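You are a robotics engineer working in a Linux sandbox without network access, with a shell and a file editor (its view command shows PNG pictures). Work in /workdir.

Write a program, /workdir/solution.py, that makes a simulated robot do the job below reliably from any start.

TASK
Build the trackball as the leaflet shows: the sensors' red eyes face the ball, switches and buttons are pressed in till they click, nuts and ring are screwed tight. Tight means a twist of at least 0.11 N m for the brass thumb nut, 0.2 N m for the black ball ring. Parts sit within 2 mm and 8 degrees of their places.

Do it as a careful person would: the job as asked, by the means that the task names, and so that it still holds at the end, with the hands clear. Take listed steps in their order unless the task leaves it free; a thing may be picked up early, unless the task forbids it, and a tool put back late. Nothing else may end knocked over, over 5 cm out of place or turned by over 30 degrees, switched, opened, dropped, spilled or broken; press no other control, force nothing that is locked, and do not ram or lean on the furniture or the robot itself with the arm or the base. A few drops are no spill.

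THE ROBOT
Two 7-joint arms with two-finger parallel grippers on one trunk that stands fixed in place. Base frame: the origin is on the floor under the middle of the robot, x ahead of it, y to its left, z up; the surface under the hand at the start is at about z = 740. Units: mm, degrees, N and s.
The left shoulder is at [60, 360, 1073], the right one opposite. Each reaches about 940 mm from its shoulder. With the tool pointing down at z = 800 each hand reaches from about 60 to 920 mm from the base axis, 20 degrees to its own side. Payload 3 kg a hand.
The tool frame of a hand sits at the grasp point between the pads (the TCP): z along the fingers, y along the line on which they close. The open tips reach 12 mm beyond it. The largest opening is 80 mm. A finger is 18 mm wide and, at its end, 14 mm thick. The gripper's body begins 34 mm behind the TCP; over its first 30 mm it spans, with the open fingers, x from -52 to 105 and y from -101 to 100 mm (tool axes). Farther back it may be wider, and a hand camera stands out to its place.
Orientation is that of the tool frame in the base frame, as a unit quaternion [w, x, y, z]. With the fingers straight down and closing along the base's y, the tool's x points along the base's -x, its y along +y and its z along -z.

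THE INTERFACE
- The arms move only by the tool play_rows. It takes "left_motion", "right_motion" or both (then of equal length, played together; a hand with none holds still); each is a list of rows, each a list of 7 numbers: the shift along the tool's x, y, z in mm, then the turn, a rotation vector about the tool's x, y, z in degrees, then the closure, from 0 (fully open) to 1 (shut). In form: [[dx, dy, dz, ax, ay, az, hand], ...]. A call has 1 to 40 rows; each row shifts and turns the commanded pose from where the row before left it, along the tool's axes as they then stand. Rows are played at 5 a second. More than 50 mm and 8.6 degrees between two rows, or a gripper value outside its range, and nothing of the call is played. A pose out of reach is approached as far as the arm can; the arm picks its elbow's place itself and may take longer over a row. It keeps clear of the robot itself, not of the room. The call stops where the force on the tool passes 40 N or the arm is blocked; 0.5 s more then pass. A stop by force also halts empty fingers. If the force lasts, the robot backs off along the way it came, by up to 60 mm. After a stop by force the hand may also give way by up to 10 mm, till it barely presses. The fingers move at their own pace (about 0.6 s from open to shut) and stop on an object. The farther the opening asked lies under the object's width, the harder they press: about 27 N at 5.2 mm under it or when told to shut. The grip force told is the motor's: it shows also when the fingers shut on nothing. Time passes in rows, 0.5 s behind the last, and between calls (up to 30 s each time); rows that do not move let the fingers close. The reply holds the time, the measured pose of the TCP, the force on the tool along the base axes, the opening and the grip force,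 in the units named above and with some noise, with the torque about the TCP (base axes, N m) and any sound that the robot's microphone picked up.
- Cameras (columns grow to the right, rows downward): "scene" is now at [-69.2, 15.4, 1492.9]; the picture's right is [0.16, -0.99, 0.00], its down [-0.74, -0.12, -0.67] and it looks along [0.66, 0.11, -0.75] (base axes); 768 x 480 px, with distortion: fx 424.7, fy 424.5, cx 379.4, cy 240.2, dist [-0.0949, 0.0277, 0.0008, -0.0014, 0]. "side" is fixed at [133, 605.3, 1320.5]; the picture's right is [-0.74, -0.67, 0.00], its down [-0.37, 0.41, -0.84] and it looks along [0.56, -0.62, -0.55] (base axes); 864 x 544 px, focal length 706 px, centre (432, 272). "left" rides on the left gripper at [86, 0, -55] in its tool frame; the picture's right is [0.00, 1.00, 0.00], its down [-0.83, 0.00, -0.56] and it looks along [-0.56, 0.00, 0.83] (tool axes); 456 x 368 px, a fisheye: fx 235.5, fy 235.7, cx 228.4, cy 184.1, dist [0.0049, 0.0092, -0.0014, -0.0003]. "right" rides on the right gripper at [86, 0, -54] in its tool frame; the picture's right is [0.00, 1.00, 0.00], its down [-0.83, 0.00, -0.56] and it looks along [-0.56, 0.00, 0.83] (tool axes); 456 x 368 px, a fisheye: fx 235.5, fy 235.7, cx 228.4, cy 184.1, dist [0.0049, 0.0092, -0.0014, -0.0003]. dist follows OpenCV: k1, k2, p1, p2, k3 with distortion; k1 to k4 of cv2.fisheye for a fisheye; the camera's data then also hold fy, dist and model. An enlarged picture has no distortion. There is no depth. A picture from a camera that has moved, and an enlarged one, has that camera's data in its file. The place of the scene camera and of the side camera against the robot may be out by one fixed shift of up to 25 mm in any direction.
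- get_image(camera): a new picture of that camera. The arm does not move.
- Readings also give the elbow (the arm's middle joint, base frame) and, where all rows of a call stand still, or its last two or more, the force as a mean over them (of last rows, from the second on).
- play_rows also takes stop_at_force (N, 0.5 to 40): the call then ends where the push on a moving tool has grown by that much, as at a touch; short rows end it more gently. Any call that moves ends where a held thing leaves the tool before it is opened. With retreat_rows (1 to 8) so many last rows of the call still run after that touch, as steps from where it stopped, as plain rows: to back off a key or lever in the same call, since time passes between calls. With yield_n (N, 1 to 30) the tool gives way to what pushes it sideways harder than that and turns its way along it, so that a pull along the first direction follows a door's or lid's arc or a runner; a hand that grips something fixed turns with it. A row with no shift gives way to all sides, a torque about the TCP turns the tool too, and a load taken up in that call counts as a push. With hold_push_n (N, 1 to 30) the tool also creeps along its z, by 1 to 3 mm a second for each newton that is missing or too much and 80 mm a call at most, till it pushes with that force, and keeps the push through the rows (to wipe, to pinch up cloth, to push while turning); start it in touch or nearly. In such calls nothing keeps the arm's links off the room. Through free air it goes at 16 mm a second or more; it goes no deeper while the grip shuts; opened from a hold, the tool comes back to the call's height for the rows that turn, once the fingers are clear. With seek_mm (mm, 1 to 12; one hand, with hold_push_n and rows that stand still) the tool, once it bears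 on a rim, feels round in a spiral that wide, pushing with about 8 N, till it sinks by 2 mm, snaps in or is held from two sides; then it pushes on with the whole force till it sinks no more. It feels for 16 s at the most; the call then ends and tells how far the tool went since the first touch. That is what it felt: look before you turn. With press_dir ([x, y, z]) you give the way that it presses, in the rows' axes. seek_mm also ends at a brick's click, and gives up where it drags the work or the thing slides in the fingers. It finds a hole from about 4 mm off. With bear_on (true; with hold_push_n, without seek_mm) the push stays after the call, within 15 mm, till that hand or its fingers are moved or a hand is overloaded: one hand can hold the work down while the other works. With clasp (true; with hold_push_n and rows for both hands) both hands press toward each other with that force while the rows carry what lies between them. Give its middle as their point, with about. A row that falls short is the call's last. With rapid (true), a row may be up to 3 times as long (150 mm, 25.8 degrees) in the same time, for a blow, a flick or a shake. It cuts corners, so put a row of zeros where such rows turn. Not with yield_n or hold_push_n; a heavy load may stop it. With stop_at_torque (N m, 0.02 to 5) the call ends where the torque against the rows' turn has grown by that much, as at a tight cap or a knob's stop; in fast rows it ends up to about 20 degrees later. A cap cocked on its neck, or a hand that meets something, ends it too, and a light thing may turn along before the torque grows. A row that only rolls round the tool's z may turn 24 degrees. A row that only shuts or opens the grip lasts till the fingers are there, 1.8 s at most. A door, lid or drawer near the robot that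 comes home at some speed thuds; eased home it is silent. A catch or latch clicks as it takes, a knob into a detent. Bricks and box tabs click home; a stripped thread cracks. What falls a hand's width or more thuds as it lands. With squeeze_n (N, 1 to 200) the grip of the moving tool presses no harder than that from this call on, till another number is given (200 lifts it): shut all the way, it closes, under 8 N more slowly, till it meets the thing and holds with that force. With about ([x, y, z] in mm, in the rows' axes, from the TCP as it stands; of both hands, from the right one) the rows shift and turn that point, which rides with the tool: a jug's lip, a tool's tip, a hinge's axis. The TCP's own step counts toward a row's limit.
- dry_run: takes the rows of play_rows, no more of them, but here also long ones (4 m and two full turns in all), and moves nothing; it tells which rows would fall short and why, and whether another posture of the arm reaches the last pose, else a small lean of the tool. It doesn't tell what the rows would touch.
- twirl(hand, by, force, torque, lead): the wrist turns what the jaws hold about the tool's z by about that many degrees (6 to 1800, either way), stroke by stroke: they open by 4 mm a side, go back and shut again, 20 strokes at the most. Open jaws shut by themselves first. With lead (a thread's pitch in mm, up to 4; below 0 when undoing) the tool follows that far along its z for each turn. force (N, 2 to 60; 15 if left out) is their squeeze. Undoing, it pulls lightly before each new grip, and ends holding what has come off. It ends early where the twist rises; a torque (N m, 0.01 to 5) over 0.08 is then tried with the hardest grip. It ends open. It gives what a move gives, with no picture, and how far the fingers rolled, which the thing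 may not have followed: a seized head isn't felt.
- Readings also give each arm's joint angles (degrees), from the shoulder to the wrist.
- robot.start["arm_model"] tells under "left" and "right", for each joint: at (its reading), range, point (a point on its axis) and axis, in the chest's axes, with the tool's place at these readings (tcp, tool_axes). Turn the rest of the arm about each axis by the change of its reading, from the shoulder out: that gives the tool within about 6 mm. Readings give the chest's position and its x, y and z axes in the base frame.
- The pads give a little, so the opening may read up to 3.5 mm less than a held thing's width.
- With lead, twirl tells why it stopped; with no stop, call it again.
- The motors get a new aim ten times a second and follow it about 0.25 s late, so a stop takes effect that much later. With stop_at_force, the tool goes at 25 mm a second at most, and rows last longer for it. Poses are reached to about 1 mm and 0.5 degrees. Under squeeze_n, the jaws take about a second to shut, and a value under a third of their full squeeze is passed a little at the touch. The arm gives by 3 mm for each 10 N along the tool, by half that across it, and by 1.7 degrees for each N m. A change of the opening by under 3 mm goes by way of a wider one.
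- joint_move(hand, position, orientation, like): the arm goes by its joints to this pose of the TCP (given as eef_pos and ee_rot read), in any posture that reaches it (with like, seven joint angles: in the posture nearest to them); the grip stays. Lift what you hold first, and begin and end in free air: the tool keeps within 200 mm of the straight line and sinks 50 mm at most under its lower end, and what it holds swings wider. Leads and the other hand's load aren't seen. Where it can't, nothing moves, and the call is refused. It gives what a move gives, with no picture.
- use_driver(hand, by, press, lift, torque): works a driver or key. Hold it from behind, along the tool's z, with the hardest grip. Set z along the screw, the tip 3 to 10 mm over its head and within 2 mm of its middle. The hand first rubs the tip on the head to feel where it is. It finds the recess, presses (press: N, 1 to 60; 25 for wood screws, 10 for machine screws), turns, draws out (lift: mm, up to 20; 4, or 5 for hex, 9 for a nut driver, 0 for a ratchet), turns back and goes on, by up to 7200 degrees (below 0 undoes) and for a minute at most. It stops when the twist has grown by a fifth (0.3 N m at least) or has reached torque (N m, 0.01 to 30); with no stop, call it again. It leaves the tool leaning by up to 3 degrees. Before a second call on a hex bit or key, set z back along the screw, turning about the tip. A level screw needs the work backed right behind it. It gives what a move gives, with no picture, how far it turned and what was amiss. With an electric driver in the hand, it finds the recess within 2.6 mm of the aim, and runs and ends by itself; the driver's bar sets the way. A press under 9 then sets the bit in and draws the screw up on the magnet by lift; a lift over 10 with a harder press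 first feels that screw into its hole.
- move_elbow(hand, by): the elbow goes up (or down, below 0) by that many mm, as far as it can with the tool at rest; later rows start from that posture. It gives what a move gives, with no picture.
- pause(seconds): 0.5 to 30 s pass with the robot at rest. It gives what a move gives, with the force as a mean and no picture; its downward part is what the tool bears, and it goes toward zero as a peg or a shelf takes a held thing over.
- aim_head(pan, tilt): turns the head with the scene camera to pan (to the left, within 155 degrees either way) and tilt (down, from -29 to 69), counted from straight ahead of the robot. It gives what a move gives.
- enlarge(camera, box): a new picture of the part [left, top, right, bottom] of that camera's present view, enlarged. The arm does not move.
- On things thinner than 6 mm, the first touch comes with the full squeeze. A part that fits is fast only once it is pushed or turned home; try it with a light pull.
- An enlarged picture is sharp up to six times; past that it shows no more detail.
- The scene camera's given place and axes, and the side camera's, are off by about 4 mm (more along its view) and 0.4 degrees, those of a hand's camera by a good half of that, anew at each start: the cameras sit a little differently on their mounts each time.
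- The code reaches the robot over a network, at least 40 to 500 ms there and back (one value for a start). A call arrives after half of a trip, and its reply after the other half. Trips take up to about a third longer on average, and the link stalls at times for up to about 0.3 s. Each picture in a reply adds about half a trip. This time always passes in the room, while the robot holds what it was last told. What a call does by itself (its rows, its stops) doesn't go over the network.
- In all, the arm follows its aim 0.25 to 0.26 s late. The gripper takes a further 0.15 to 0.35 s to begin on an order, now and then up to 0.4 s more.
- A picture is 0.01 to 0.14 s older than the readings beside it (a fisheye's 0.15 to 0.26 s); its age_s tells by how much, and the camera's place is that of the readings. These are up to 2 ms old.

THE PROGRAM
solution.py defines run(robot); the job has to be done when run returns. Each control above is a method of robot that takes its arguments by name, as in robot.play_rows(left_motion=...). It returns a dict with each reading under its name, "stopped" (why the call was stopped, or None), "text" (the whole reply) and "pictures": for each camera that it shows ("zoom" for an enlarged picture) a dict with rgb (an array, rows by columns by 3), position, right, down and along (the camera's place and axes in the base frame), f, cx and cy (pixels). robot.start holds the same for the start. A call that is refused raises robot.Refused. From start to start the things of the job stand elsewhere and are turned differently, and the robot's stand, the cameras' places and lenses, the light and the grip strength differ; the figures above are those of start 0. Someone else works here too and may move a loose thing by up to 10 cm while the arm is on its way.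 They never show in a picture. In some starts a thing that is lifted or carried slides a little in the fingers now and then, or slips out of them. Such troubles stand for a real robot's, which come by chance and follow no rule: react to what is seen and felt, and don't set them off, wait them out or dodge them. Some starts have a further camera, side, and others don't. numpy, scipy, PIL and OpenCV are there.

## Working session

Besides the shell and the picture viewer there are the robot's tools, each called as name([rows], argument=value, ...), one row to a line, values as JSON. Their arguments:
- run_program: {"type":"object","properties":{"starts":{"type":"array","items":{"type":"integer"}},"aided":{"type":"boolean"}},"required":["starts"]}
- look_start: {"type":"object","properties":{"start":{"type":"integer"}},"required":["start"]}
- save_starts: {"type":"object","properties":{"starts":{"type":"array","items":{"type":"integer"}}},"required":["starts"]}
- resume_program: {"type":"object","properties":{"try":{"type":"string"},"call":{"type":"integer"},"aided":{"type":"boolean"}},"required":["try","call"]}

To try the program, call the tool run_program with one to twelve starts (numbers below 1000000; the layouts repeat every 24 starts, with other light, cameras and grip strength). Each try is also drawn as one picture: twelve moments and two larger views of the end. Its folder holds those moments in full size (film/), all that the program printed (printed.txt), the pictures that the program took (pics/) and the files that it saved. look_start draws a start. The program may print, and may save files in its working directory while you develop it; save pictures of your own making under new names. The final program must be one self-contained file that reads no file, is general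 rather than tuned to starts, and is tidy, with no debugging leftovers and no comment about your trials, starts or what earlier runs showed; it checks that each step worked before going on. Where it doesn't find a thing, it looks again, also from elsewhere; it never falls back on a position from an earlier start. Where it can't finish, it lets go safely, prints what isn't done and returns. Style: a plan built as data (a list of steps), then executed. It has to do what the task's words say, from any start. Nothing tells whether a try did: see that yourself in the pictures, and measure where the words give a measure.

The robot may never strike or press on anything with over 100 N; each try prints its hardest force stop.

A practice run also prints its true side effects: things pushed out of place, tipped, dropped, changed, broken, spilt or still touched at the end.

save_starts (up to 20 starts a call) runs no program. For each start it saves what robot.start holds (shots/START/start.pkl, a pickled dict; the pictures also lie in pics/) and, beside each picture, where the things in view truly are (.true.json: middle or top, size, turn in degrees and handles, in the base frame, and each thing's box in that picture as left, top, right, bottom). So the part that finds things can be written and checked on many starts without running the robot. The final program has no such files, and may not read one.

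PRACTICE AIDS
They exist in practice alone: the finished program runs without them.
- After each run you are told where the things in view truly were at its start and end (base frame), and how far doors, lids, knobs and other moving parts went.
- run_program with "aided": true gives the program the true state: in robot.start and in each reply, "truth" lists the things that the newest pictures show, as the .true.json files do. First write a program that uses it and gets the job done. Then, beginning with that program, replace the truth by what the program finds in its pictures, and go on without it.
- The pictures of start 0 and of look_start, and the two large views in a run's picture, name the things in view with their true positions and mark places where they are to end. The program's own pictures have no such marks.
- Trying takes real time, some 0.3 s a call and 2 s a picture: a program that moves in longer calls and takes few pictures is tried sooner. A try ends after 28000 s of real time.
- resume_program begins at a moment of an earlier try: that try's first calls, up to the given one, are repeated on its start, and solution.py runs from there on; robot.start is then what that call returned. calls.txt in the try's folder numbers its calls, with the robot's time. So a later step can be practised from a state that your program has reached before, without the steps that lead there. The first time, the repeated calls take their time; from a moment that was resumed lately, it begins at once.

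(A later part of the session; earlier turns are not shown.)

```bash
cd /workdir/dev; sed -n 960,1325p prog.py
```

```text
    def level_chassis(self):
        return shift(*self.chassis[:2, 3], self.PLATE) @ turn(Z, heading(self.chassis[:3, 0]))

    def take_stock(self, mosaics):
        """Finds everything anew in the mosaics of a survey. Tells whether board and chassis were seen."""
        views = [view for view, _ in mosaics]
        if not (self.find_board(views) and self.find_chassis(views)):
            return False
        ground, earlier = Relief([BOARD.at(self.board), self.assembly().at(self.chassis)]), self.loose
        self.loose, self.leads = [], []
        colours = [self.colours(view, valid) for view, valid in mosaics]
        self.find_clutter(views, colours, ground)
        for kind in KINDS:
            if self.missing(kind):
                self.keep_best(kind, [*self.guesses(kind, views, colours, ground), *(
                    Thing(kind, thing.pose, min(thing.score, 0.55)) for thing in earlier if thing.kind is kind)])
        return True

    def find_board(self, views):
        """Finds the board by its holders, which are then the first guess at where the rollers and the wheel are."""
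        if self.board is None:
            centres = grid((720, 100, TABLE_HEIGHT + MAT_THICKNESS), (250, 400, 0), 4)
            fit = find_level(views[::-1], HOLDERS, [turn(Z, a) for a in range(-45, 46, 3)], centres, (5, 4, 2, 1.5))
            if fit.quality > 0.35:
                self.board = fit.pose
                self.loose = [Thing(kind, self.board @ rack) for kind in (WHEEL, ROLLER) for rack in RACKS[kind.name]]
        return self.board is not None

    def adjust(self, views, thing):
        """Corrects the places of the board and the chassis where close views of a thing show them too."""
        def corrected(shape, pose, turning):
            fit = refine(views, shape, pose, (2, 2, 0.01, 0.01, 0.01, turning), (4, 3, 2, 1, 0.6), [thing.shape()])
            return fit.pose if fit.quality > 0.55 and fit.matched > 60 else pose

        self.board, self.chassis = corrected(HOLDERS, self.board, 0.05), corrected(self.assembly(), self.chassis, 0.3)

    def find_chassis(self, views):
        shape, reaches = self.assembly(), (8, 6, 4, 2, 1.5)
        fits = [] if self.chassis is None else [refine(views, shape, self.level_chassis(), LEVEL, reaches)]
        if not fits or fits[0].quality < 0.5:
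            centres = moved(self.board, grid((-60, -118, PLATE_HEIGHT), (200, 250, 0), 4))
            fits.append(find_level(views, shape, spins(5), centres, reaches))
        best = max(fits, key=lambda fit: fit.quality)
        if best.quality > 0.35:
            self.chassis = best.pose
        return best.quality > 0.35

    def colours(self, view, valid):
        """Hue, saturation and value, balanced on the mat; black where a loose part can't be seen."""
        mat = valid & view.silhouette([MAT.at(self.board)]) & ~view.silhouette(
            [LEAFLET.at(self.board), CHASSIS.at(self.chassis)])
        rgb = view.rgb * self.MAT_COLOUR / np.median(view.rgb[mat if mat.any() else valid], axis=0)
        fitted = self.fitted(*(kind for kind in KINDS if kind.colour))
        rgb[~valid | view.silhouette([LEAFLET.at(self.board)]) | view.silhouette(fitted, 3)] = 0
        return cv2.cvtColor(rgb, cv2.COLOR_RGB2HSV)

    def guesses(self, kind, views, colours, ground):
        """Where parts of a kind may lie: told by colour, by outline or, if small and grey, by standing out."""
        if kind.colour:
            alike = [thing.shape() for thing in self.loose if thing.kind is BALL] + self.fitted(ROLLER)
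            return [thing for view, hsv in zip(views, colours) for thing in self.spots(
                kind, view, kind.coloured(hsv) & ~view.silhouette(alike if kind is NUT else [], 3), ground)]
        if kind.name not in RACKS:
            return self.outlines(kind, views, ground, grid((630, 0, 0), (300, 600, 0), max(2, kind.radius / 25)))
        racked = [max((self.sighting(kind, view, self.board @ rack) for view in views), key=lambda thing: thing.score)
                  for rack in RACKS[kind.name]]
        found = [thing for thing in racked if thing.score > SURE]
        if len(found) < self.missing(kind):
            known = [self.assembly().at(self.chassis), HOLDERS.plus([RIMS]).at(self.board),
                     *(thing.shape() for thing in found + self.loose)]
            strays = racked + self.outlines(kind, views, ground, moved(self.chassis, grid((0, 0, 0), (80, 52, 0), 2)))
            for view, hsv in zip(views, colours):
                free, mat = (hsv[..., 2] > 0) & ~view.silhouette(known, 2), view.silhouette([MAT.at(self.board)])
                free &= cv2.morphologyEx(mat.astype(np.uint8), cv2.MORPH_GRADIENT, np.ones((11, 11))) == 0
                strays += self.spots(kind, view, view.standing_out(free & mat) | view.standing_out(free & ~mat), ground)
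            found += [Thing(kind, thing.pose, thing.score * (0.55 - norm(thing.place - self.chassis[:3, 3]) / 2000))
                      for thing in strays]
        return found

    def spots(self, kind, view, mask, ground):
        """Guesses at parts where a mask has spots of their size."""
        size = kind.radius * {BALL: 1, ROLLER: 0.65}.get(kind, 0.9)
        mask = cv2.morphologyEx(mask.astype(np.uint8), cv2.MORPH_CLOSE, np.ones((7, 7)))
        for pixel, score in zip(*blobs(mask, 1.2 * size)):
            sight = view.at_height(pixel[None], np.arange(self.PLATE + 26, TABLE_HEIGHT - 2, -1)[:, None] + 0.8 * size)
            place = sight[np.argmax(sight[:, 2] - 0.8 * size <= ground.under(sight))]
            slant = np.cos(np.radians(angle(view.origin - place, Z)))
            yield Thing(kind, shift(*place), score * slant * (0.5 if self.clutter[tuple(ground.cells(place))] else 1))

    def outlines(self, kind, views, ground, centres):
        """Guesses at parts where their outline shows about some of these places."""
        found, step = [], norm(centres[1] - centres[0])
        centres[:, 2] = ground.under(centres) - moved(kind.attitudes[0], kind.shape.points)[:, 2].min()
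        free = (centres[:, 2] < self.PLATE + 40) & (self.clutter[tuple(ground.cells(centres).T)] == 0)
        known = [LEAFLET.at(self.board), *(thing.kind.shape.at(thing.pose) for thing in self.loose if thing.score > SURE),
                 *self.fitted(kind)]
        for view in views:
            near = centres[free & view.shows(view.project(centres))]
            near = near[~view.silhouette(known)[tuple(view.project(near).astype(int).T[::-1])]]
            if len(near):
                for poses in islice(search([view], kind.shape, kind.attitudes, near, step, True), 5):
                    found += [self.sighting(kind, view, pose, step) for pose in poses[:2]]
        return found

    def sighting(self, kind, view, pose, step=2):
        fit = refine([view], kind.shape, pose, (5, 5, 1, 2, 2, 5), (2 * step, 1.5 * step, step, 1),
                     [BOARD.at(self.board)], spacing=3)
        return Thing(kind, fit.pose, fit.quality)

    def keep_best(self, kind, guesses):
        """Takes the best guesses that lie well apart for the parts still to be fitted, and the next best as leads."""
        kept, count = [], self.missing(kind)
        for thing in guesses:
            thing.score -= 0.2 * sum(other is kind and norm(thing.place - place) < 15 for other, place in self.doubted)
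        for thing in sorted(guesses, key=lambda thing: -thing.score):
            if all(norm((thing.place - other.place)[:2]) > max(15, kind.radius) for other in kept):
                kept.append(thing)
        self.loose += kept[:count]
        self.leads += kept[count:count + 5]

    def dismiss(self, thing):
        """Gives up a guess for the next lead."""
        self.doubted.append((thing.kind, thing.place))
        self.loose.remove(thing)
        for lead in [lead for lead in self.leads if lead.kind is thing.kind][:1]:
            self.leads.remove(lead)
            self.loose.append(lead)

    def find_clutter(self, views, colours, ground):
        """Large dark or coloured things beside the board count as heaps to keep away from."""
        for view, hsv in zip(views, colours):
            _, saturation, value = np.moveaxis(hsv, 2, 0)
            odd = ((value < 105) | (saturation > 0.3)) & ~view.silhouette([MAT.at(self.board)], 5)
            heaps = cv2.morphologyEx(odd.astype(np.uint8), cv2.MORPH_OPEN, np.ones((47, 47))) * (value > 0)
            heaps = cv2.morphologyEx(heaps, cv2.MORPH_OPEN, np.ones((11, 11)))
            pixels = np.argwhere(cv2.morphologyEx(heaps, cv2.MORPH_CLOSE, np.ones((121, 121))))
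            if len(pixels):
                cells = ground.cells(view.at_height(pixels[:, ::-1], TABLE_HEIGHT + 20))
                self.clutter[cells[:, 0], cells[:, 1]] = TABLE_HEIGHT + 70


# ---------------------------------------------------------------- choosing grips and paths

BODY_POINTS = HAND_BODY.skin(8)


@lru_cache(maxsize=None)
def finger_points(opening, inner=None):
    return gripper(opening, inner).skin(2.5)


def raised(pose, level):
    return shift(z=max(level - pose[2, 3], 0)) @ pose


@dataclass
class Grasp:
    hand: Hand
    pose: np.ndarray
    width: float
    opening: float
    direct: bool    # whether the part can go straight to its seat in it
    cost: float


class Planner:
    def __init__(self, bench, hands):
        self.bench, self.hands = bench, hands
        self.failed = []    # tool poses at which taking or leaving a thing has not worked

    @contextmanager
    def trying(self, pose):
        """Notes a tool pose as one to avoid if what is done there fails."""
        self.failed.append(pose)
        yield
        self.failed.pop()

    def route(self, hand, goal):
        """Waypoints to a goal: up, across, and down. The way across clears any loose part, seen or not.

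        From its berth a hand comes in over the work before it leans far, so that the elbow does not swing out.
        """
        start = hand.aim
        if hand.parked() and tool_tilt(goal) > 20:
            start = shift(600, hand.sign * (hand.bias + 120), 950) @ DOWN
        level = start[2, 3]
        if self.bench.chassis is not None:
            points = [BODY_POINTS, *(finger_points(round(width)) for width in (hand.width, hand.opening))]
            if hand.load:
                points.append(moved(hand.hold, hand.load.kind.shape.skin(6)))
            across = np.array([start, *hand.path(start, goal, 12)])
            relief = Relief(self.bench.shapes(), np.maximum(self.bench.clutter, TABLE_HEIGHT + 48))
            level = max(across[:, 2, 3] - relief.room(across, np.vstack(points), 10)) + 10
        return [raised(start, level), raised(goal, level), goal]

    def viewpoint(self, hand, point, height, bearing, subject=None):
        """A free pose from which the camera sees a point, as nearly as may be from a bearing, or None."""
        relief, back = self.bench.relief(subject), unit(np.cross(point - hand.shoulder, Z))
        poses = np.array([shift(*point) @ turn(back, lean) @ spin @ shift(z=height) @ DOWN
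                          for lean in (-16, -8, 0, 8, 16, 24, 32, 40) for spin in spins(10)])
        sights = (poses @ hand.mount)[:, :3, 3] - point
        lines = point + np.linspace(0.12, 0.6, 12)[:, None, None] * sights
        cost = (angle(sights, (turn(Z, bearing) @ turn(Y, 32))[:3, 2]) + 1.2 * tool_tilt(poses)
                + 2 * (relief.under(lines) - lines[..., 2]).max(0).clip(0, 15))
        room = np.minimum(relief.room(poses, BODY_POINTS, 10), relief.room(poses, finger_points(60), 10))
        usable = hand.reaches(poses) & (room > 5)
        return poses[usable][cost[usable].argmin()] if usable.any() else None

    def seating(self, hand, step, hold, width):
        """The best tool pose for bringing a held part to its seat, or None."""
        chassis, relief = self.bench.level_chassis(), self.bench.relief(step)
        poses = np.array([step.kind.nearest(chassis @ step.seat, chassis @ spin @ DOWN @ hold) @ inv(hold)
                          for spin in spins(15)])
        poses[:, 2, 3] += step.short
        fingers = finger_points(round(width + step.slack), round(width))
        usable = (hand.reaches(poses) & hand.reaches(self.lookout(step, poses, hold)) & (tool_tilt(poses) < 20)
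                  & (relief.room(poses, BODY_POINTS, 5) > 3) & (relief.room(poses, fingers, 0) > -1.5))
        cost = sum(-relief.room(poses, fingers, margin).clip(max=1) for margin in (0, 2, 4))
        cost += 0.01 * abs(hand.winding(poses) - (hand.WINDING if step.thread else hand.winding(hand.aim)))
        return poses[usable][cost[usable].argmin()] if usable.any() else None

    @staticmethod
    def lookout(step, seating, hold):
        """The tool pose on the way to a seat from which the chassis is sighted past the bulk of the load."""
        return shift(z=step.entry + 34) @ seating @ shift(y=2.5 * hold[1, 3])

    def grasps(self, thing, step):
        """The ways to pick a thing up, the best first: to fit it at once, else to set it down better than it lies."""
        relief, found = self.bench.relief(thing), []
        for grip in thing.kind.grips:
            for flip in spins(180):
                straight = inv(grip.pose @ flip @ shift(z=-grip.depth))
                direct = [hand for hand in self.hands if step and thing.kind is step.kind and grip.fitting
                          and self.seating(hand, step, straight, grip.width) is not None]
                for lean in range(-grip.lean, grip.lean + 1, 6):
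                    found += self.leaning_grasps(thing, relief, grip, flip, lean, [] if lean else direct)
        return sorted(found, key=lambda grasp: grasp.cost)

    def leaning_grasps(self, thing, relief, grip, flip, lean, direct):
        """For each hand the best grasp with this grip and lean, if there is one."""
        kind, depth = thing.kind, 3 if lean else grip.depth
        grips = thing.pose @ np.array(spins(15) if kind.is_round else kind.same) @ grip.pose @ flip @ turn(Y, lean)
        grips = grips[(tool_tilt(grips) < 53) & (abs(grips[:, 2, 1]) < (0.3 if lean else 0.6))]
        if not len(grips):
            return
        poses = grips @ shift(z=-depth)
        body = relief.room(poses, BODY_POINTS, 4) - 3.5
        cost = (grip.cost + 0.3 * tool_tilt(poses) + self.distrust(poses)
                - 0.3 * (relief.room(poses, BODY_POINTS, 14) - 8).clip(-40, 0))
        options = []
        for slack, charge in ((16, 0), (10, 5), (6, 15)):
            opening = min(round(grip.width + slack), 80)
            fingers = finger_points(opening, round(grip.width) - 1)
            rise = -np.minimum(body, relief.room(poses, fingers, 1) - 0.9).clip(max=0)
            tight = sum(fine * (relief.room(poses, fingers, gap) + rise < 0) for gap, fine in ((2, 20), (4, 6), (6, 6)))
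            options += [(total, shift(z=up) @ pose, up, opening)
                        for total, pose, up in zip(cost + charge + tight + 2 * rise, poses, rise) if up < 10]
        for hand in self.hands:
            for total, pose, up, opening in sorted(options, key=lambda option: option[0] + self.effort(hand, option[1])):
                x, _, z = (0, 0, depth) - up * pose[2, :3]
                if hand.reaches(pose) and abs(x) < 7.2 and z < 9.6 and abs(x) + z < 15.5:
                    fits = hand in direct and up < 1.2
                    detour = 0 if fits else self.detour(thing, inv(pose) @ thing.pose, grip.width)
                    total += detour + self.effort(hand, pose) + 12 * max(abs(x) + z - 11.5, 0)
                    yield Grasp(hand, pose, grip.width, opening, fits, total)
                    break

    def pinches(self, thing):
        """Makeshift grasps of a thing that is hemmed in: from any side on which the tips get past its widest place."""
        relief, found = self.bench.relief(thing), []
        skin = thing.kind.shape.skin(1.5) @ thing.pose[:3, :3].T
        attitudes = [tilt @ spin @ DOWN for tilt in tilts(15, 30) for spin in spins(15)]
        for attitude, along in product(attitudes, range(-20, 21, 4)):
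            local = skin @ attitude[:3, :3]
            between = local[abs(local[:, 0] - along) < 9]
            if abs(attitude[2, 1]) > 0.27 or abs(along) > 0.6 * np.ptp(local[:, 0]) or not len(between):
                continue
            a, b = (between[side * between[:, 1] > max(side * between[:, 1]) - 0.3] for side in (1, -1))
            width, skew = a[:, 1].max() - b[:, 1].min(), angle(a.mean(0) - b.mean(0), Y)
            if not 7 < width < 70 or skew > 32:
                continue
            for slack, bite in ((9, 7.5), (9, 3.5), (4, 6.5), (4, 3.5)):
                depth, opening = max(a[:, 2].min(), b[:, 2].min()) + bite - 11.6, round(width + slack)
                pose = shift(*thing.place) @ attitude @ shift(along, a[:, 1].max() - width / 2, depth)
                if (relief.room(pose, finger_points(opening, round(width) - 3), 1) > 0.5
                        and relief.room(pose, BODY_POINTS, 3) > 2):
                    cost = (0.3 * tool_tilt(pose) + abs(along) + skew - 3 * bite - 2 * slack + self.distrust(pose)
                            + self.detour(thing, inv(pose) @ thing.pose, width))
                    found += [Grasp(hand, pose, width, opening, False, cost + self.effort(hand, pose))
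                              for hand in self.hands if hand.reaches(pose)]
                    break
        return sorted(found, key=lambda grasp: grasp.cost)

    def distrust(self, poses):
        """What it costs that grasps much like these have failed."""
        alike = ((norm(poses[..., :3, 3] - other[:3, 3], axis=-1) < 8) & (abs(poses[..., :3, 1] @ other[:3, 1]) > 0.98)
                 & (poses[..., :3, 2] @ other[:3, 2] > 0.96) for other in self.failed)
        return 100 * sum(alike) ** 2

    @staticmethod
    def effort(hand, pose):
        return 0.02 * abs(hand.winding(pose) - hand.winding(hand.aim)) + 0.01 * norm((pose - hand.aim)[:3, 3])

    def detour(self, thing, hold, width):
        """What it costs to set a thing down on the way, by how far from upright it is left."""
        rest = self.rest(thing.kind, hold, width)
        if rest is None:
            return 1000
        tilt = thing.kind.tilt(rest @ hold)
        return 100 + 0.3 * tool_tilt(rest) + (3 * tilt if tilt < 20 else 50 + 1.5 * tilt)

    @staticmethod
    def rest(kind, hold, width):
        """The tool pose that sets a held part down on the origin, as upright as the hand's bulk allows, or None."""
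        fingers = gripper(width + 12).points
        for up in kind.rests:
            if kind.is_round and up is Y:
                up = unit(-hold[2, :3] * (1, 1, 0) + 1e-6 * Y)
            pointing = (DOWN @ hold)[:3, :3] @ up
            for left in (0, 4, 8, 12):
                pose = turn(unit(np.cross(pointing, Z)), max(angle(pointing, Z) - left, 0)) @ DOWN
                pose = shift(*-(pose @ hold)[:2, 3], -moved(pose @ hold, kind.shape.points)[:, 2].min()) @ pose
                if (tool_tilt(pose) < 53 and moved(pose, fingers)[:, 2].min() > 0.6
                        and moved(pose, HAND_BODY.points)[:, 2].min() > 3.5):
                    return pose
        return None

    def places(self, hand, step):
        """Tool poses that set the load down on a free, flat spot that both hands reach.

        First come those from which the next grasp does the most for the step.
        """
        kind, relief = hand.load.kind, self.bench.relief()
        rest = self.rest(kind, hand.hold, hand.width)
        if rest is None:
            return []
        spots = moved(self.bench.board, grid((-150, -118, 0), (175, 250, 0), 25))
        spots[:, 2] = relief.under(spots)
        for other in self.hands:
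            spots = spots[(norm((spots - other.shoulder)[:, :2], axis=1) < 775) & other.covers(spots, 25)]
        crowding = sum((relief.under(spots, int(kind.radius + margin)) - spots[:, 2]).clip(0, 25) for margin in (20, 45))
        charge = (crowding + 0.04 * norm(spots - hand.aim[:3, 3], axis=1)
                  + sum(100 * (norm(spots - other[:3, 3], axis=1) < 70) for other in self.failed))
        table, mat = ([i for i in np.argsort(charge) if abs(spots[i, 2] - TABLE_HEIGHT - height) < 1][:25]
                      for height in (0, MAT_THICKNESS))
        charge[table] += 0 if kind.colour else 50    # grey and white parts are hard to see on the bare table
        best = table + mat
        poses = np.array([shift(*spots[i]) @ spin @ rest for i in best for spin in spins(15)])
        cost = np.repeat(charge[best], 24) + [self.effort(hand, pose) for pose in poses]
        outward = np.sum((poses[:, :2, 3] - hand.shoulder[:2]) * poses[:, :2, 2], 1) / 25
        cost += outward.clip(0) - 0.3 * (relief.room(poses, BODY_POINTS, 14) - 3).clip(-40, 0)
        footprint, ground = moved(poses @ hand.hold, kind.shape.points), np.repeat(spots[best, 2], 24)[:, None]
        flat = (relief.under(footprint, 6) < ground + 0.5).all(1) & (relief.under(footprint) > ground - 0.5).all(1)
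        usable = (flat & hand.reaches(poses) & (relief.room(poses, BODY_POINTS, 6) > 3)
                  & (relief.room(poses, finger_points(round(hand.width + 12)), 4) > 0))
        poses = list(poses[usable][np.argsort(cost[usable])])

        def prospect(pose):
            grasps = self.grasps(Thing(kind, pose @ hand.hold, measured=True), step)
            return grasps[0].cost // 25 if grasps else np.inf

        return sorted(poses[::len(poses) // 20 + 1], key=prospect) if poses and prospect(poses[0]) else poses


# ---------------------------------------------------------------- doing the steps
```

```bash
cd /workdir/dev; sed -n 1325,1825p prog.py
```

```text
# ---------------------------------------------------------------- doing the steps

@dataclass(frozen=True)
class Thread:
    strokes: int      # at the most
    depth: float      # how far beyond the TCP the part's middle lies when it is home
    rate: float       # degrees a row while running down
    squeeze: float
    snug: float       # the twist that marks the seat
    tight: float      # the twist that has to be felt at the end
    beyond: float     # degrees tried after that, in which the fingers may slip
    limit: float      # the twist that ends those
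    push: float


@dataclass(frozen=True, eq=False)
class Step:
    name: str
    action: str
    kind: Kind = None
    seat: np.ndarray = None    # the part's pose on the chassis
    entry: float = 0           # how far above that it can first touch
    short: float = 0           # how far above that it is let go, or begins to be screwed
    proud: float = 1.7         # how much higher still it may stop without having caught on a rim
    slack: float = 6           # how much the fingers open to let go
    clicks: bool = False
    thread: Thread = None


class Assembler:
    STANCES = [(640, 230, 1100), (540, 170, 1060), (660, 330, 1040)]
    TRIES = 9

    def __init__(self, robot):
        self.hands = [Hand(robot, side) for side in ("left", "right")]
        self.bench = Bench()
        self.planner = Planner(self.bench, self.hands)
        self.done, self.setbacks, self.troubles = set(), Counter(), (Setback, robot.Refused)

    def carry_out(self, plan):
        """Does the first step that isn't done till none is left or one keeps failing. Returns those not done."""
        unsettled = False
        while True:
            step = next((step for step in plan if step not in self.done), None)
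            if step is None or self.setbacks[step] >= self.TRIES:
                break
            try:
                if unsettled:
                    self.recover(step)
                    unsettled = False
                getattr(self, step.action)(step)
                self.done.add(step)
            except self.troubles as setback:
                print(f"{step.name}: {setback}")
                self.setbacks[step] += 1
                unsettled = True
        self.withdraw()
        return [step for step in plan if step not in self.done]

    def recover(self, step):
        for hand in self.hands:
            self.free(hand, step)
        if self.bench.chassis is not None:
            self.survey(step)

    def free(self, hand, step=None):
        """Empties a hand, setting down what it carries, and takes it off the work."""
        if hand.load and hand.width > 3:
            hand.lift(30)
            self.put_down(hand, step)
            return
        if hand.load:
            self.bench.lose(hand.load.kind, (hand.pose @ hand.hold)[:3, 3])
            hand.load = hand.hold = None
        if hand.aim[2, 3] < self.bench.PLATE + 80:
            hand.let_go(4 * (hand.opening == 0))
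            hand.lift(50)

    def withdraw(self):
        for hand in self.hands:
            try:
                self.free(hand)
                self.park(hand)
            except self.troubles as setback:
                print(f"clearing the {hand.side} hand: {setback}")

    # Getting about and looking

    def drive(self, hand, goal):
        hand.raise_elbow()
        up, across, _ = self.planner.route(hand, goal)
        hand.go(up, across, rest=2)
        if across[2, 3] > goal[2, 3]:
            hand.go(goal, step=5, rest=2, stop_at_force=6)
        hand.raise_elbow()

    def park(self, hand):
        if self.bench.chassis is not None and not hand.parked():
            self.drive(hand, hand.berth())

    def make_room(self, hand):
        for other in self.hands:
            if other is not hand:
                self.park(other)

    def travel(self, hand, goal):
        self.make_room(hand)
        self.drive(hand, goal)

    def can_get_to(self, hand, goal):
        self.make_room(hand)
        return hand.can_follow(self.planner.route(hand, goal))

    def survey(self, step):
        """Looks over the whole table with both hands, from another stance each time that a step is tried."""
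        x, y, z = self.STANCES[max(self.setbacks[step] - 1, 0) % len(self.STANCES)]
        for hand in sorted(self.hands, key=lambda hand: hand.aim[1, 3] * hand.sign):
            hand.opening = 70
            self.drive(hand, shift(x, y * hand.sign, z) @ turn(Y, 12) @ DOWN)
        mosaics = []
        for hand in self.hands:
            if not hand.calibrated:
                hand.calibrate()
            if not hand.calibrated:
                raise Setback(f"the {hand.side} camera does not see its fingers clearly")
            camera = (hand.pose @ hand.mount)[:3, 3]
            drop = camera[2] - TABLE_HEIGHT
            sights = [drop * np.array([ahead, aside, -1]) for ahead in (-0.15, 0.55) for aside in (0.37, -0.37)]
            mosaics.append(mosaic([hand.look(camera + sight, 0.46 * norm(sight)) for sight in sights]))
        if not self.bench.take_stock(mosaics):
            raise Setback("the board and the chassis are not both to be seen")
        for hand in self.hands:
            hand.bias = hand.sign * self.bench.chassis[1, 3]

    def nearest_hand(self, point):
        """The hand on that side; in the middle, the one that is at work."""
        return min(self.hands, key=lambda hand: max(norm((point - hand.shoulder)[:2]), 740)
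                   + 0.05 * norm(point - hand.aim[:3, 3]))

    def views(self, point, radius, subject):
        """Yields ever more close views of a point, each from another side."""
        hand, views = self.nearest_hand(point), []
        back = heading(hand.shoulder - point)
        first = 1 if hand.winding(hand.aim) > 45 * hand.sign else -1
        hand.opening = 60
        for side in (55 * first, -55 * first, 0):
            pose = self.planner.viewpoint(hand, point, max(85, 1.3 * radius), back + side, subject)
            if pose is None:
                return
            self.travel(hand, pose)
            views.append(hand.look(point, radius))
            yield views

    def locate(self, thing):
        """Measures a loose thing from near by, or gives it up. If it was surely there before, it has been moved."""
        bench, kind = self.bench, thing.kind
        for views in self.views(thing.place, kind.radius + 22, thing):
            if len(views) > 1:
                fit = recognise(views, kind, thing.place, 13, bench.scenery(thing))
                if fit.quality > (0.78 if len(views) == 2 else 0.58) and bench.has_room(thing, fit.pose[:3, 3]):
                    thing.pose, thing.score, thing.measured = kind.squared(fit.pose), 1, True
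                    bench.adjust(views, thing)
                    return
                if not 0.35 < fit.quality < 0.78:
                    break
        bench.dismiss(thing)
        if thing.score > SURE:
            raise Setback(f"a {kind.name} is not where it was seen")

    def sight_chassis(self, views, rough, scenery=(), without=None):
        """Measures where the chassis is now; it slides at a light touch."""
        doubt, reaches = ((4, 4, 0.5, 0.2, 0.2, 3), (6, 4, 2, 1, 0.6, 0.6)) if rough else (
            (0.8, 0.8, 0.5, 0.15, 0.15, 0.5), (1.5, 1, 0.6, 0.6))
        fit = refine(views, self.bench.assembly(without), self.bench.level_chassis(), doubt, reaches, scenery)
        if fit.quality > 0.45 and fit.matched > 40:
            self.bench.chassis = fit.pose
        elif rough:
            raise Setback("the chassis is not where it was")

    def sight_load(self, hand):
        """Measures how the load sits in the fingers, where it may have slid or swung. Tells whether it was seen."""
        kind, tool = hand.load.kind, hand.pose
        if hand.width < 3:
            raise Setback(f"the {kind.name} is no longer in the fingers")
        view = hand.look((tool @ hand.hold)[:3, 3], kind.radius + 15)

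        def fit_from(slide, swung, reaches):
            pose = shift(z=-slide) @ tool @ about(6 * Z, turn(Y, swung)) @ hand.hold
            return refine([view], kind.shape, pose, (0.5, 0.3, 0.8, 0.8, 2.5, 1), reaches, (), tool[:3, :3], spacing=5)

        best = fit_from(0, 0, (1, 0.6, 0.6))
        if best.quality < 0.75:
            other = max((fit_from(slide, swung, (2, 1.5, 1, 0.6, 0.6)) for slide in (0, 2, 4, 7, 10)
                         for swung in (0, 10, -10, 22, -22)), key=lambda fit: fit.quality)
            best = other if other.quality > best.quality + 0.15 else best
        if best.quality > 0.45:
            hand.hold = inv(tool) @ best.pose
        return best.quality > 0.45

    # Handling loose parts

    def find(self, step):
        """The loose thing to take for a step, measured: whatever lies on the chassis, else the nearest right part.

        Doubtful guesses are checked first, so that nothing lies in the way unknown.
        """
        bench, seat = self.bench, self.bench.seat(step)[:3, 3]
        while True:
            parts = [thing for thing in bench.loose if thing.kind is step.kind]
            if not parts:
                raise Setback(f"no loose {step.kind.name} is to be seen")
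            strays = [thing for thing in bench.loose if bench.on_chassis(thing.place)]
            best = min(strays or parts, key=lambda thing: norm(thing.place - seat) + 200 * (thing in parts))
            doubtful = [thing for thing in parts if thing.score <= SURE]
            unmeasured = [thing for thing in (*strays, *doubtful, best) if not thing.measured]
            if not unmeasured:
                return best
            self.locate(unmeasured[0])

    def choose_grasp(self, thing, step):
        """The best way to pick a thing up, or None. Its neighbours are measured first if they are in the way."""
        grasps = self.planner.grasps(thing, step)
        if not grasps or grasps[0].cost > 25:
            unsure = [other for other in self.bench.neighbours(thing) if not other.measured]
            for other in unsure:
                self.locate(other)
            grasps = self.planner.grasps(thing, step) if unsure else grasps
        feasible = lambda grasps: next((grasp for grasp in grasps[:25]
                                        if grasp.cost < 900 and self.can_get_to(grasp.hand, grasp.pose)), None)
        return feasible(grasps) or feasible(self.planner.pinches(thing))

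    def pick(self, thing, grasp):
        """Takes a thing in the fingers. Tells whether it can be seen there."""
        hand, kind = grasp.hand, thing.kind
        hand.opening = grasp.opening
        self.travel(hand, shift(z=32) @ grasp.pose)
        fit = refine([hand.look(thing.place, kind.radius + 15)], kind.shape, thing.pose, (1.5, 1.5, 0.2, 0.5, 0.5, 2),
                     (3, 2, 1, 0.6), self.bench.scenery(thing))
        if fit.total < 25:    # the gripper or a neighbour hides it from here
            fit.pose = thing.pose
        elif fit.quality < 0.45 or norm(fit.pose[:3, 3] - thing.place) > 3:
            raise Setback(f"the {kind.name} is no longer where it was")
        goal = shift(*fit.pose[:3, 3] - thing.place) @ grasp.pose
        with self.planner.trying(goal):
            hand.go(shift(z=18) @ goal, step=5, stop_at_force=6)
            if not hand.move(goal, step=2, stop_at_force=6):
                hand.settle(goal)
            if hand.pose[2, 3] > goal[2, 3] + 3:
                raise Setback(f"the hand met something {hand.pose[2, 3] - goal[2, 3]:.0f} mm above the {kind.name}")
            hand.set_fingers(0)
            if hand.width < 3 or (grasp.direct and abs(hand.width + 1 - grasp.width) > 3):
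                raise Setback(f"the fingers shut to {hand.width:.1f} mm on the {kind.name}")
            hold = inv(hand.pose) @ fit.pose
            hold[1, 3] = (inv(grasp.pose) @ thing.pose)[1, 3]
            if self.bench.on_chassis(thing.place):
                if hand.move(shift(z=8) @ hand.aim, step=1.5, stop_at_force=3.5) and hand.width > 3:
                    raise Setback(f"the {kind.name} sticks on the chassis")
        self.bench.loose.remove(thing)
        hand.load, hand.hold = thing, hold
        hand.lift(35, rest=2)
        return self.sight_load(hand)

    def put_down(self, hand, step):
        """Sets the load down on a free spot or, for want of one, where it was taken."""
        thing = hand.load
        place = next((pose for pose in self.planner.places(hand, step)[:25] if self.can_get_to(hand, pose)),
                     thing.pose @ inv(hand.hold))
        with self.planner.trying(place):
            self.travel(hand, shift(z=14) @ place)
        hand.move(shift(z=-2) @ place, step=2, stop_at_force=4)
        thing.pose, thing.measured = hand.pose @ hand.hold, False
        self.bench.loose.append(thing)
        hand.let_go(12)
        hand.lift(45)

    def first_to_move(self, thing, step):
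        """The thing with its grasp or, if it is hemmed in, a neighbour. On the chassis a roller may have to come out."""
        bench = self.bench
        for other in (thing, *bench.neighbours(thing)):
            grasp = self.choose_grasp(other, step if other is thing else None) if other in bench.loose else None
            if grasp:
                return other, grasp
        rollers = [other for other in bench.seated if other.kind is ROLLER and not bench.fitted(COVER)]
        gap = lambda other: norm(bench.seat(other)[:3, 3] - thing.place)
        if rollers and min(map(gap, rollers)) < 30:
            self.reopen(min(rollers, key=gap))
        raise Setback(f"there is no room to grip the {thing.kind.name}")

    def reopen(self, step):
        self.bench.unseat(step)
        self.done.discard(step)

    def fetch(self, step):
        """Returns a hand that holds the step's part fit to go in, or None if the part lies in its seat already.

        A part that lies badly is turned by setting it down and taking it again.
        """
        for _ in range(7):
            thing = self.find(step)
            if thing.kind is step.kind and self.bench.fits(step, thing.pose, step.short * (step.kind is not BALL)):
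                self.bench.loose.remove(thing)
                return None
            thing, grasp = self.first_to_move(thing, step)
            hand = grasp.hand
            if self.pick(thing, grasp) and grasp.direct and self.planner.seating(
                    hand, step, hand.hold, hand.width) is not None:
                return hand
            self.put_down(hand, step)
        raise Setback(f"the {step.kind.name} can't be brought into a grip that fits")

    # Fitting

    def fit(self, step):
        """Brings a part to its seat, makes it fast and looks that it sits well."""
        hand = None
        if step not in self.bench.seated:
            hand = self.fetch(step)
            if hand:
                self.insert(hand, step)
            self.bench.seated[step] = step.seat
        if step.thread:
            hand = self.screw(hand or self.come_over(step), step)
        if hand:
            hand.let_go(step.slack)
            hand.lift(50, rest=2)
        if step.clicks and not (hand and hand.clicked):
            hand = self.press(hand or self.come_over(step), step)
        self.confirm(step, hand)

    def tool_at_seat(self, hand, step):
        part = step.kind.nearest(self.bench.seat(step), hand.pose @ hand.hold)
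        return part @ inv(hand.hold)

    def line_up(self, hand, step, rough):
        """Sees the held part and the chassis in one picture. Returns the tool pose that puts the part in its seat."""
        if not self.sight_load(hand) and rough:
            raise Setback(f"the {step.kind.name} has shifted in the fingers")
        view = hand.look(self.bench.seat(step)[:3, 3], 80 if rough else 60)
        self.sight_chassis([view], rough, [step.kind.shape.at(hand.pose @ hand.hold)])
        goal = self.tool_at_seat(hand, step)
        if tool_tilt(goal) > 22:
            raise Setback(f"the {step.kind.name} has swung in the fingers")
        return goal

    def insert(self, hand, step):
        """Lowers the load into its seat, feeling round for the seat if it catches on a rim."""
        seating = self.planner.seating(hand, step, hand.hold, hand.width)
        self.travel(hand, self.planner.lookout(step, seating, hand.hold))
        goal, hand.clicked = self.line_up(hand, step, rough=True), False
        hand.go(shift(z=hand.aim[2, 3] - goal[2, 3]) @ goal)
        gap = lambda: hand.pose[2, 3] - goal[2, 3] - step.short
        for spiral in (2, 3, 3.5):
            hand.move(shift(z=step.entry + 5) @ goal, step=5, rest=2, stop_at_force=6)
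            goal = self.line_up(hand, step, rough=False)
            hand.move(shift(z=step.entry + 2) @ goal, shift(z=step.short - 1.5) @ goal, step=2, stop_at_force=5)
            if gap() > step.proud and hand.width > 3:
                hand.move(hand.aim, rest=4, hold_push_n=8, seek_mm=spiral)
            if hand.width < 3:
                raise Setback(f"the {step.kind.name} is no longer in the fingers")
            if gap() < step.proud + 0.5:
                break
            print(f"{step.name}: it stopped {gap():.1f} mm short of its seat")
            hand.move(shift(z=step.entry + 3 - step.short - gap()) @ hand.aim, step=3)
        else:
            raise Setback(f"the {step.kind.name} does not go in")
        if step.clicks and not hand.clicked:
            hand.move(shift(z=-7) @ hand.aim, step=1.5, stop_at_force=12)
        self.bench.chassis = shift(*(hand.pose - goal)[:2, 3]) @ self.bench.chassis
        hand.load = hand.hold = None

    def come_over(self, step):
        """Brings an empty hand over a part that is in its seat."""
        point = self.bench.seat(step)[:3, 3]
        hand = self.nearest_hand(point)
        for grip in step.kind.grips:
            pose = self.planner.seating(hand, step, inv(grip.pose @ shift(z=-grip.depth)), grip.width)
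            if grip.fitting and pose is not None:
                hand.opening, hand.clicked = grip.width + step.slack, False
                self.travel(hand, shift(z=50) @ pose)
                self.sight_chassis([hand.look(point, 75)], rough=True)
                return hand
        raise Setback(f"the {step.kind.name} can't be reached in its seat")

    def press(self, hand, step):
        """Presses a part in with the tips of the shut fingers till it clicks, or shows that it is home."""
        top = self.bench.seat(step)[:3, 3] + (step.kind.shape.points[:, 2].max() + 12) * Z
        touching = shift(*top) @ turn(Z, tool_yaw(hand.aim)) @ DOWN
        hand.set_fingers(0)
        hand.go(shift(z=12) @ touching)
        for force in (10, 22):
            if not hand.clicked:
                hand.move(shift(z=-10) @ touching, step=2, stop_at_force=force)
        gap = hand.pose[2, 3] - top[2]
        hand.lift(50, rest=2)
        if not hand.clicked and gap > 0.8:
            self.bench.unseat(step)
            raise Setback(f"no click, and the {step.kind.name} stands {gap:.1f} mm high")
        return hand

    def take_hold(self, hand, step):
        """Opens the fingers and, above a part that is on its thread, winds the wrist back for a new stroke."""
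        thread, opening = step.thread, step.kind.grips[0].width + step.slack
        hand.set_fingers(opening)
        hand.lift(20, rest=2)
        if step.kind is RING:    # its twist can turn the chassis, and the fingers have to pass between the nuts
            self.sight_chassis([hand.look(self.bench.seat(step)[:3, 3], 75)], rough=True)
        place = (*self.bench.seat(step)[:2, 3], self.bench.PLATE + step.seat[2, 3] + thread.depth)
        yaws = hand.middle_yaw(shift(*place)) + np.arange(hand.WINDING, 0, -5)
        poses = np.array([shift(*place) @ turn(Z, yaw) @ DOWN for yaw in yaws])
        goal = poses[np.argmax(self.bench.relief(step).room(poses, finger_points(round(opening)), 2).clip(max=0))]
        hand.roll(hand.winding(hand.aim) - hand.winding(goal))
        if hand.move(raised(goal, hand.aim[2, 3]), goal, step=5, stop_at_force=8) and hand.pose[2, 3] > place[2] + 2:
            raise Setback(f"the fingers met something above the {step.kind.name}")

    def stroke(self, hand, step, degrees, rate, squeeze, push, torque):
        """Grips a part and turns it, as far as the wrist allows at most. Tells whether the twist rose by the torque."""
        hand.set_fingers(0, squeeze)
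        if abs(hand.width + 1 - step.kind.grips[0].width) > 3:
            self.bench.unseat(step)
            raise Setback(f"the fingers shut to {hand.width:.1f} mm on the {step.kind.name}")
        degrees = min(degrees, hand.winding(hand.aim) + hand.WINDING)
        stop = hand.roll(degrees, rate, stop_at_torque=torque, hold_push_n=push)
        if stop and "torque" not in stop:
            raise Setback(f"the turning was stopped: {stop}")
        return bool(stop)

    def screw(self, hand, step):
        """Runs a part down its thread and, with a fresh grip so that the whole twist is felt, tightens it."""
        thread = step.thread
        for _ in range(thread.strokes):
            if hand.opening > 0 or hand.winding(hand.aim) < 0:
                self.take_hold(hand, step)
            if self.stroke(hand, step, 360, thread.rate, thread.squeeze, 4, thread.snug):
                self.take_hold(hand, step)
                if self.stroke(hand, step, 50, 3, 200, thread.push, thread.tight):
                    self.stroke(hand, step, thread.beyond, 3, 200, thread.push, thread.limit)
                    return hand
        self.bench.unseat(step)
        raise Setback(f"the twist on the {step.kind.name} does not reach {thread.tight} N m")

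    def sits_well(self, step, views):
        bench = self.bench
        fit = refine(views, step.kind.shape, bench.seat(step), (1.5, 1.5, 1.5, 3, 3, 3), (3, 2, 1, 0.6, 0.6),
                     [bench.assembly(step).at(bench.chassis)], spacing=5)
        return fit.quality > 0.55 and bench.fits(step, fit.pose)

    def confirm(self, step, hand):
        """Looks at a fitted part from where the hand is and, in doubt, from other sides."""
        point, radius = self.bench.seat(step)[:3, 3], step.kind.radius + 40
        looks = self.views(point, radius, step)
        for views in chain([[hand.look(point, radius)]] if hand else [], looks):
            self.sight_chassis(views, rough=True)
            if self.sits_well(step, views):
                return
        self.reopen(step)
        raise Setback(f"the {step.kind.name} does not sit in its place")

    def inspect(self, _):
        """Looks over the parts that are in view and takes up again the steps whose part is out of place."""
        covered = any(step.kind is COVER for step in self.bench.seated)
        doubtful = [step for step in self.bench.seated if not covered or step.seat[2, 3] > 20]
        for views in self.views(self.bench.chassis[:3, 3] + 15 * Z, 90, None):
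            self.sight_chassis(views[-1:], rough=True)
            doubtful = [step for step in doubtful if not self.sits_well(step, views[-1:])]
            if not doubtful:
                return
        for step in doubtful:
            self.confirm(step, None)


# ---------------------------------------------------------------- the plan

NUT_THREAD = Thread(strokes=14, depth=11, rate=22.5, squeeze=15, snug=0.06, tight=0.13, beyond=30, limit=0.25, push=5)
RING_THREAD = Thread(strokes=8, depth=10.5, rate=12, squeeze=200, snug=0.1, tight=0.36, beyond=12, limit=0.42, push=12)

PLAN = [
    Step("find the chassis and the parts", "survey"),
    *(Step(f"roller {n}", "fit", ROLLER, round_ball(bearing, 20.5) @ shift(z=9.6) @ ON_ITS_SIDE, entry=8.8)
      for n, bearing in enumerate((0, 120, 240), 1)),
    *(Step(f"sensor {n}", "fit", SENSOR, round_ball(bearing, 36.9) @ shift(z=10.1) @ turn(Z, -90), entry=8.8, proud=3.4)
      for n, bearing in enumerate((60, -60), 1)),
    Step("scroll wheel", "fit", WHEEL, shift(-34, 0, 16.6) @ ON_ITS_SIDE, entry=17.6, slack=8),
    *(Step(f"switch {n}", "fit", SWITCH, shift(*place, 8.4) @ turn(Z, 90), entry=5.8, short=1, clicks=True)
      for n, place in enumerate(SOCKETS, 1)),
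    Step("look over the inside", "inspect"),
    Step("cover", "fit", COVER, shift(z=25.6), entry=9.5, slack=12),
    *(Step(f"thumb nut {n}", "fit", NUT, shift(*place, 34.5), entry=7.3, short=4.3, slack=8, thread=NUT_THREAD)
      for n, place in enumerate(STUDS, 1)),
    Step("ball", "fit", BALL, shift(26, 0, 27), entry=12, short=9.5, slack=9),
    Step("ball ring", "fit", RING, shift(26, 0, 30.5), entry=5, short=1.8, proud=1.1, slack=5, thread=RING_THREAD),
    *(Step(f"button {n}", "fit", BUTTON, shift(*place, 27.3), entry=7, short=1.2, slack=8, clicks=True)
      for n, place in enumerate(SOCKETS, 1)),
    Step("look over the trackball", "inspect"),
]


def run(robot):
    left = Assembler(robot).carry_out(PLAN)
    print("Not done: " + ", ".join(step.name for step in left) if left else "The trackball is built.")
```

```bash
cd /workdir/dev; ls /workdir/runs/026_start12 /workdir/runs | head -60; for s in 12 14; do echo == $s; cat /workdir/runs/026_start$s/printed.txt | head -30; done
```

```text
/workdir/runs:
002_start0
003_start0
004_start0
005_start0
006_start0
007_start0
008_start0
009_start0
010_start0
011_start0
012_start0
013_start0
014_start0
015_start0
016_start0
016_start1
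016_start10
016_start11
016_start2
016_start3
016_start4
016_start5
016_start6
016_start7
016_start8
016_start9
017_start0
018_start0
018_start1
018_start2
019_start0
019_start4
020_start0
020_start1
020_start2
020_start3
020_start4
020_start5
020_start6
020_start7
021_start0
021_start1
021_start10
021_start11
021_start2
021_start3
021_start4
021_start5
021_start6
021_start7
021_start8
021_start9
022_start24
022_start25
022_start26
022_start27
022_start28
022_start29
022_start30
== 12
t277 sensor 2: the fingers shut to 0.0 mm on the sensor
t325 sensor 2: the fingers shut to 0.0 mm on the sensor
t378 sensor 2: the fingers shut to 0.0 mm on the sensor
t1768 The trackball is built.
== 14
t379 switch 1: a switch is not where it was seen
t1282 ball ring: the fingers met something above the ring
t1482 The trackball is built.
```

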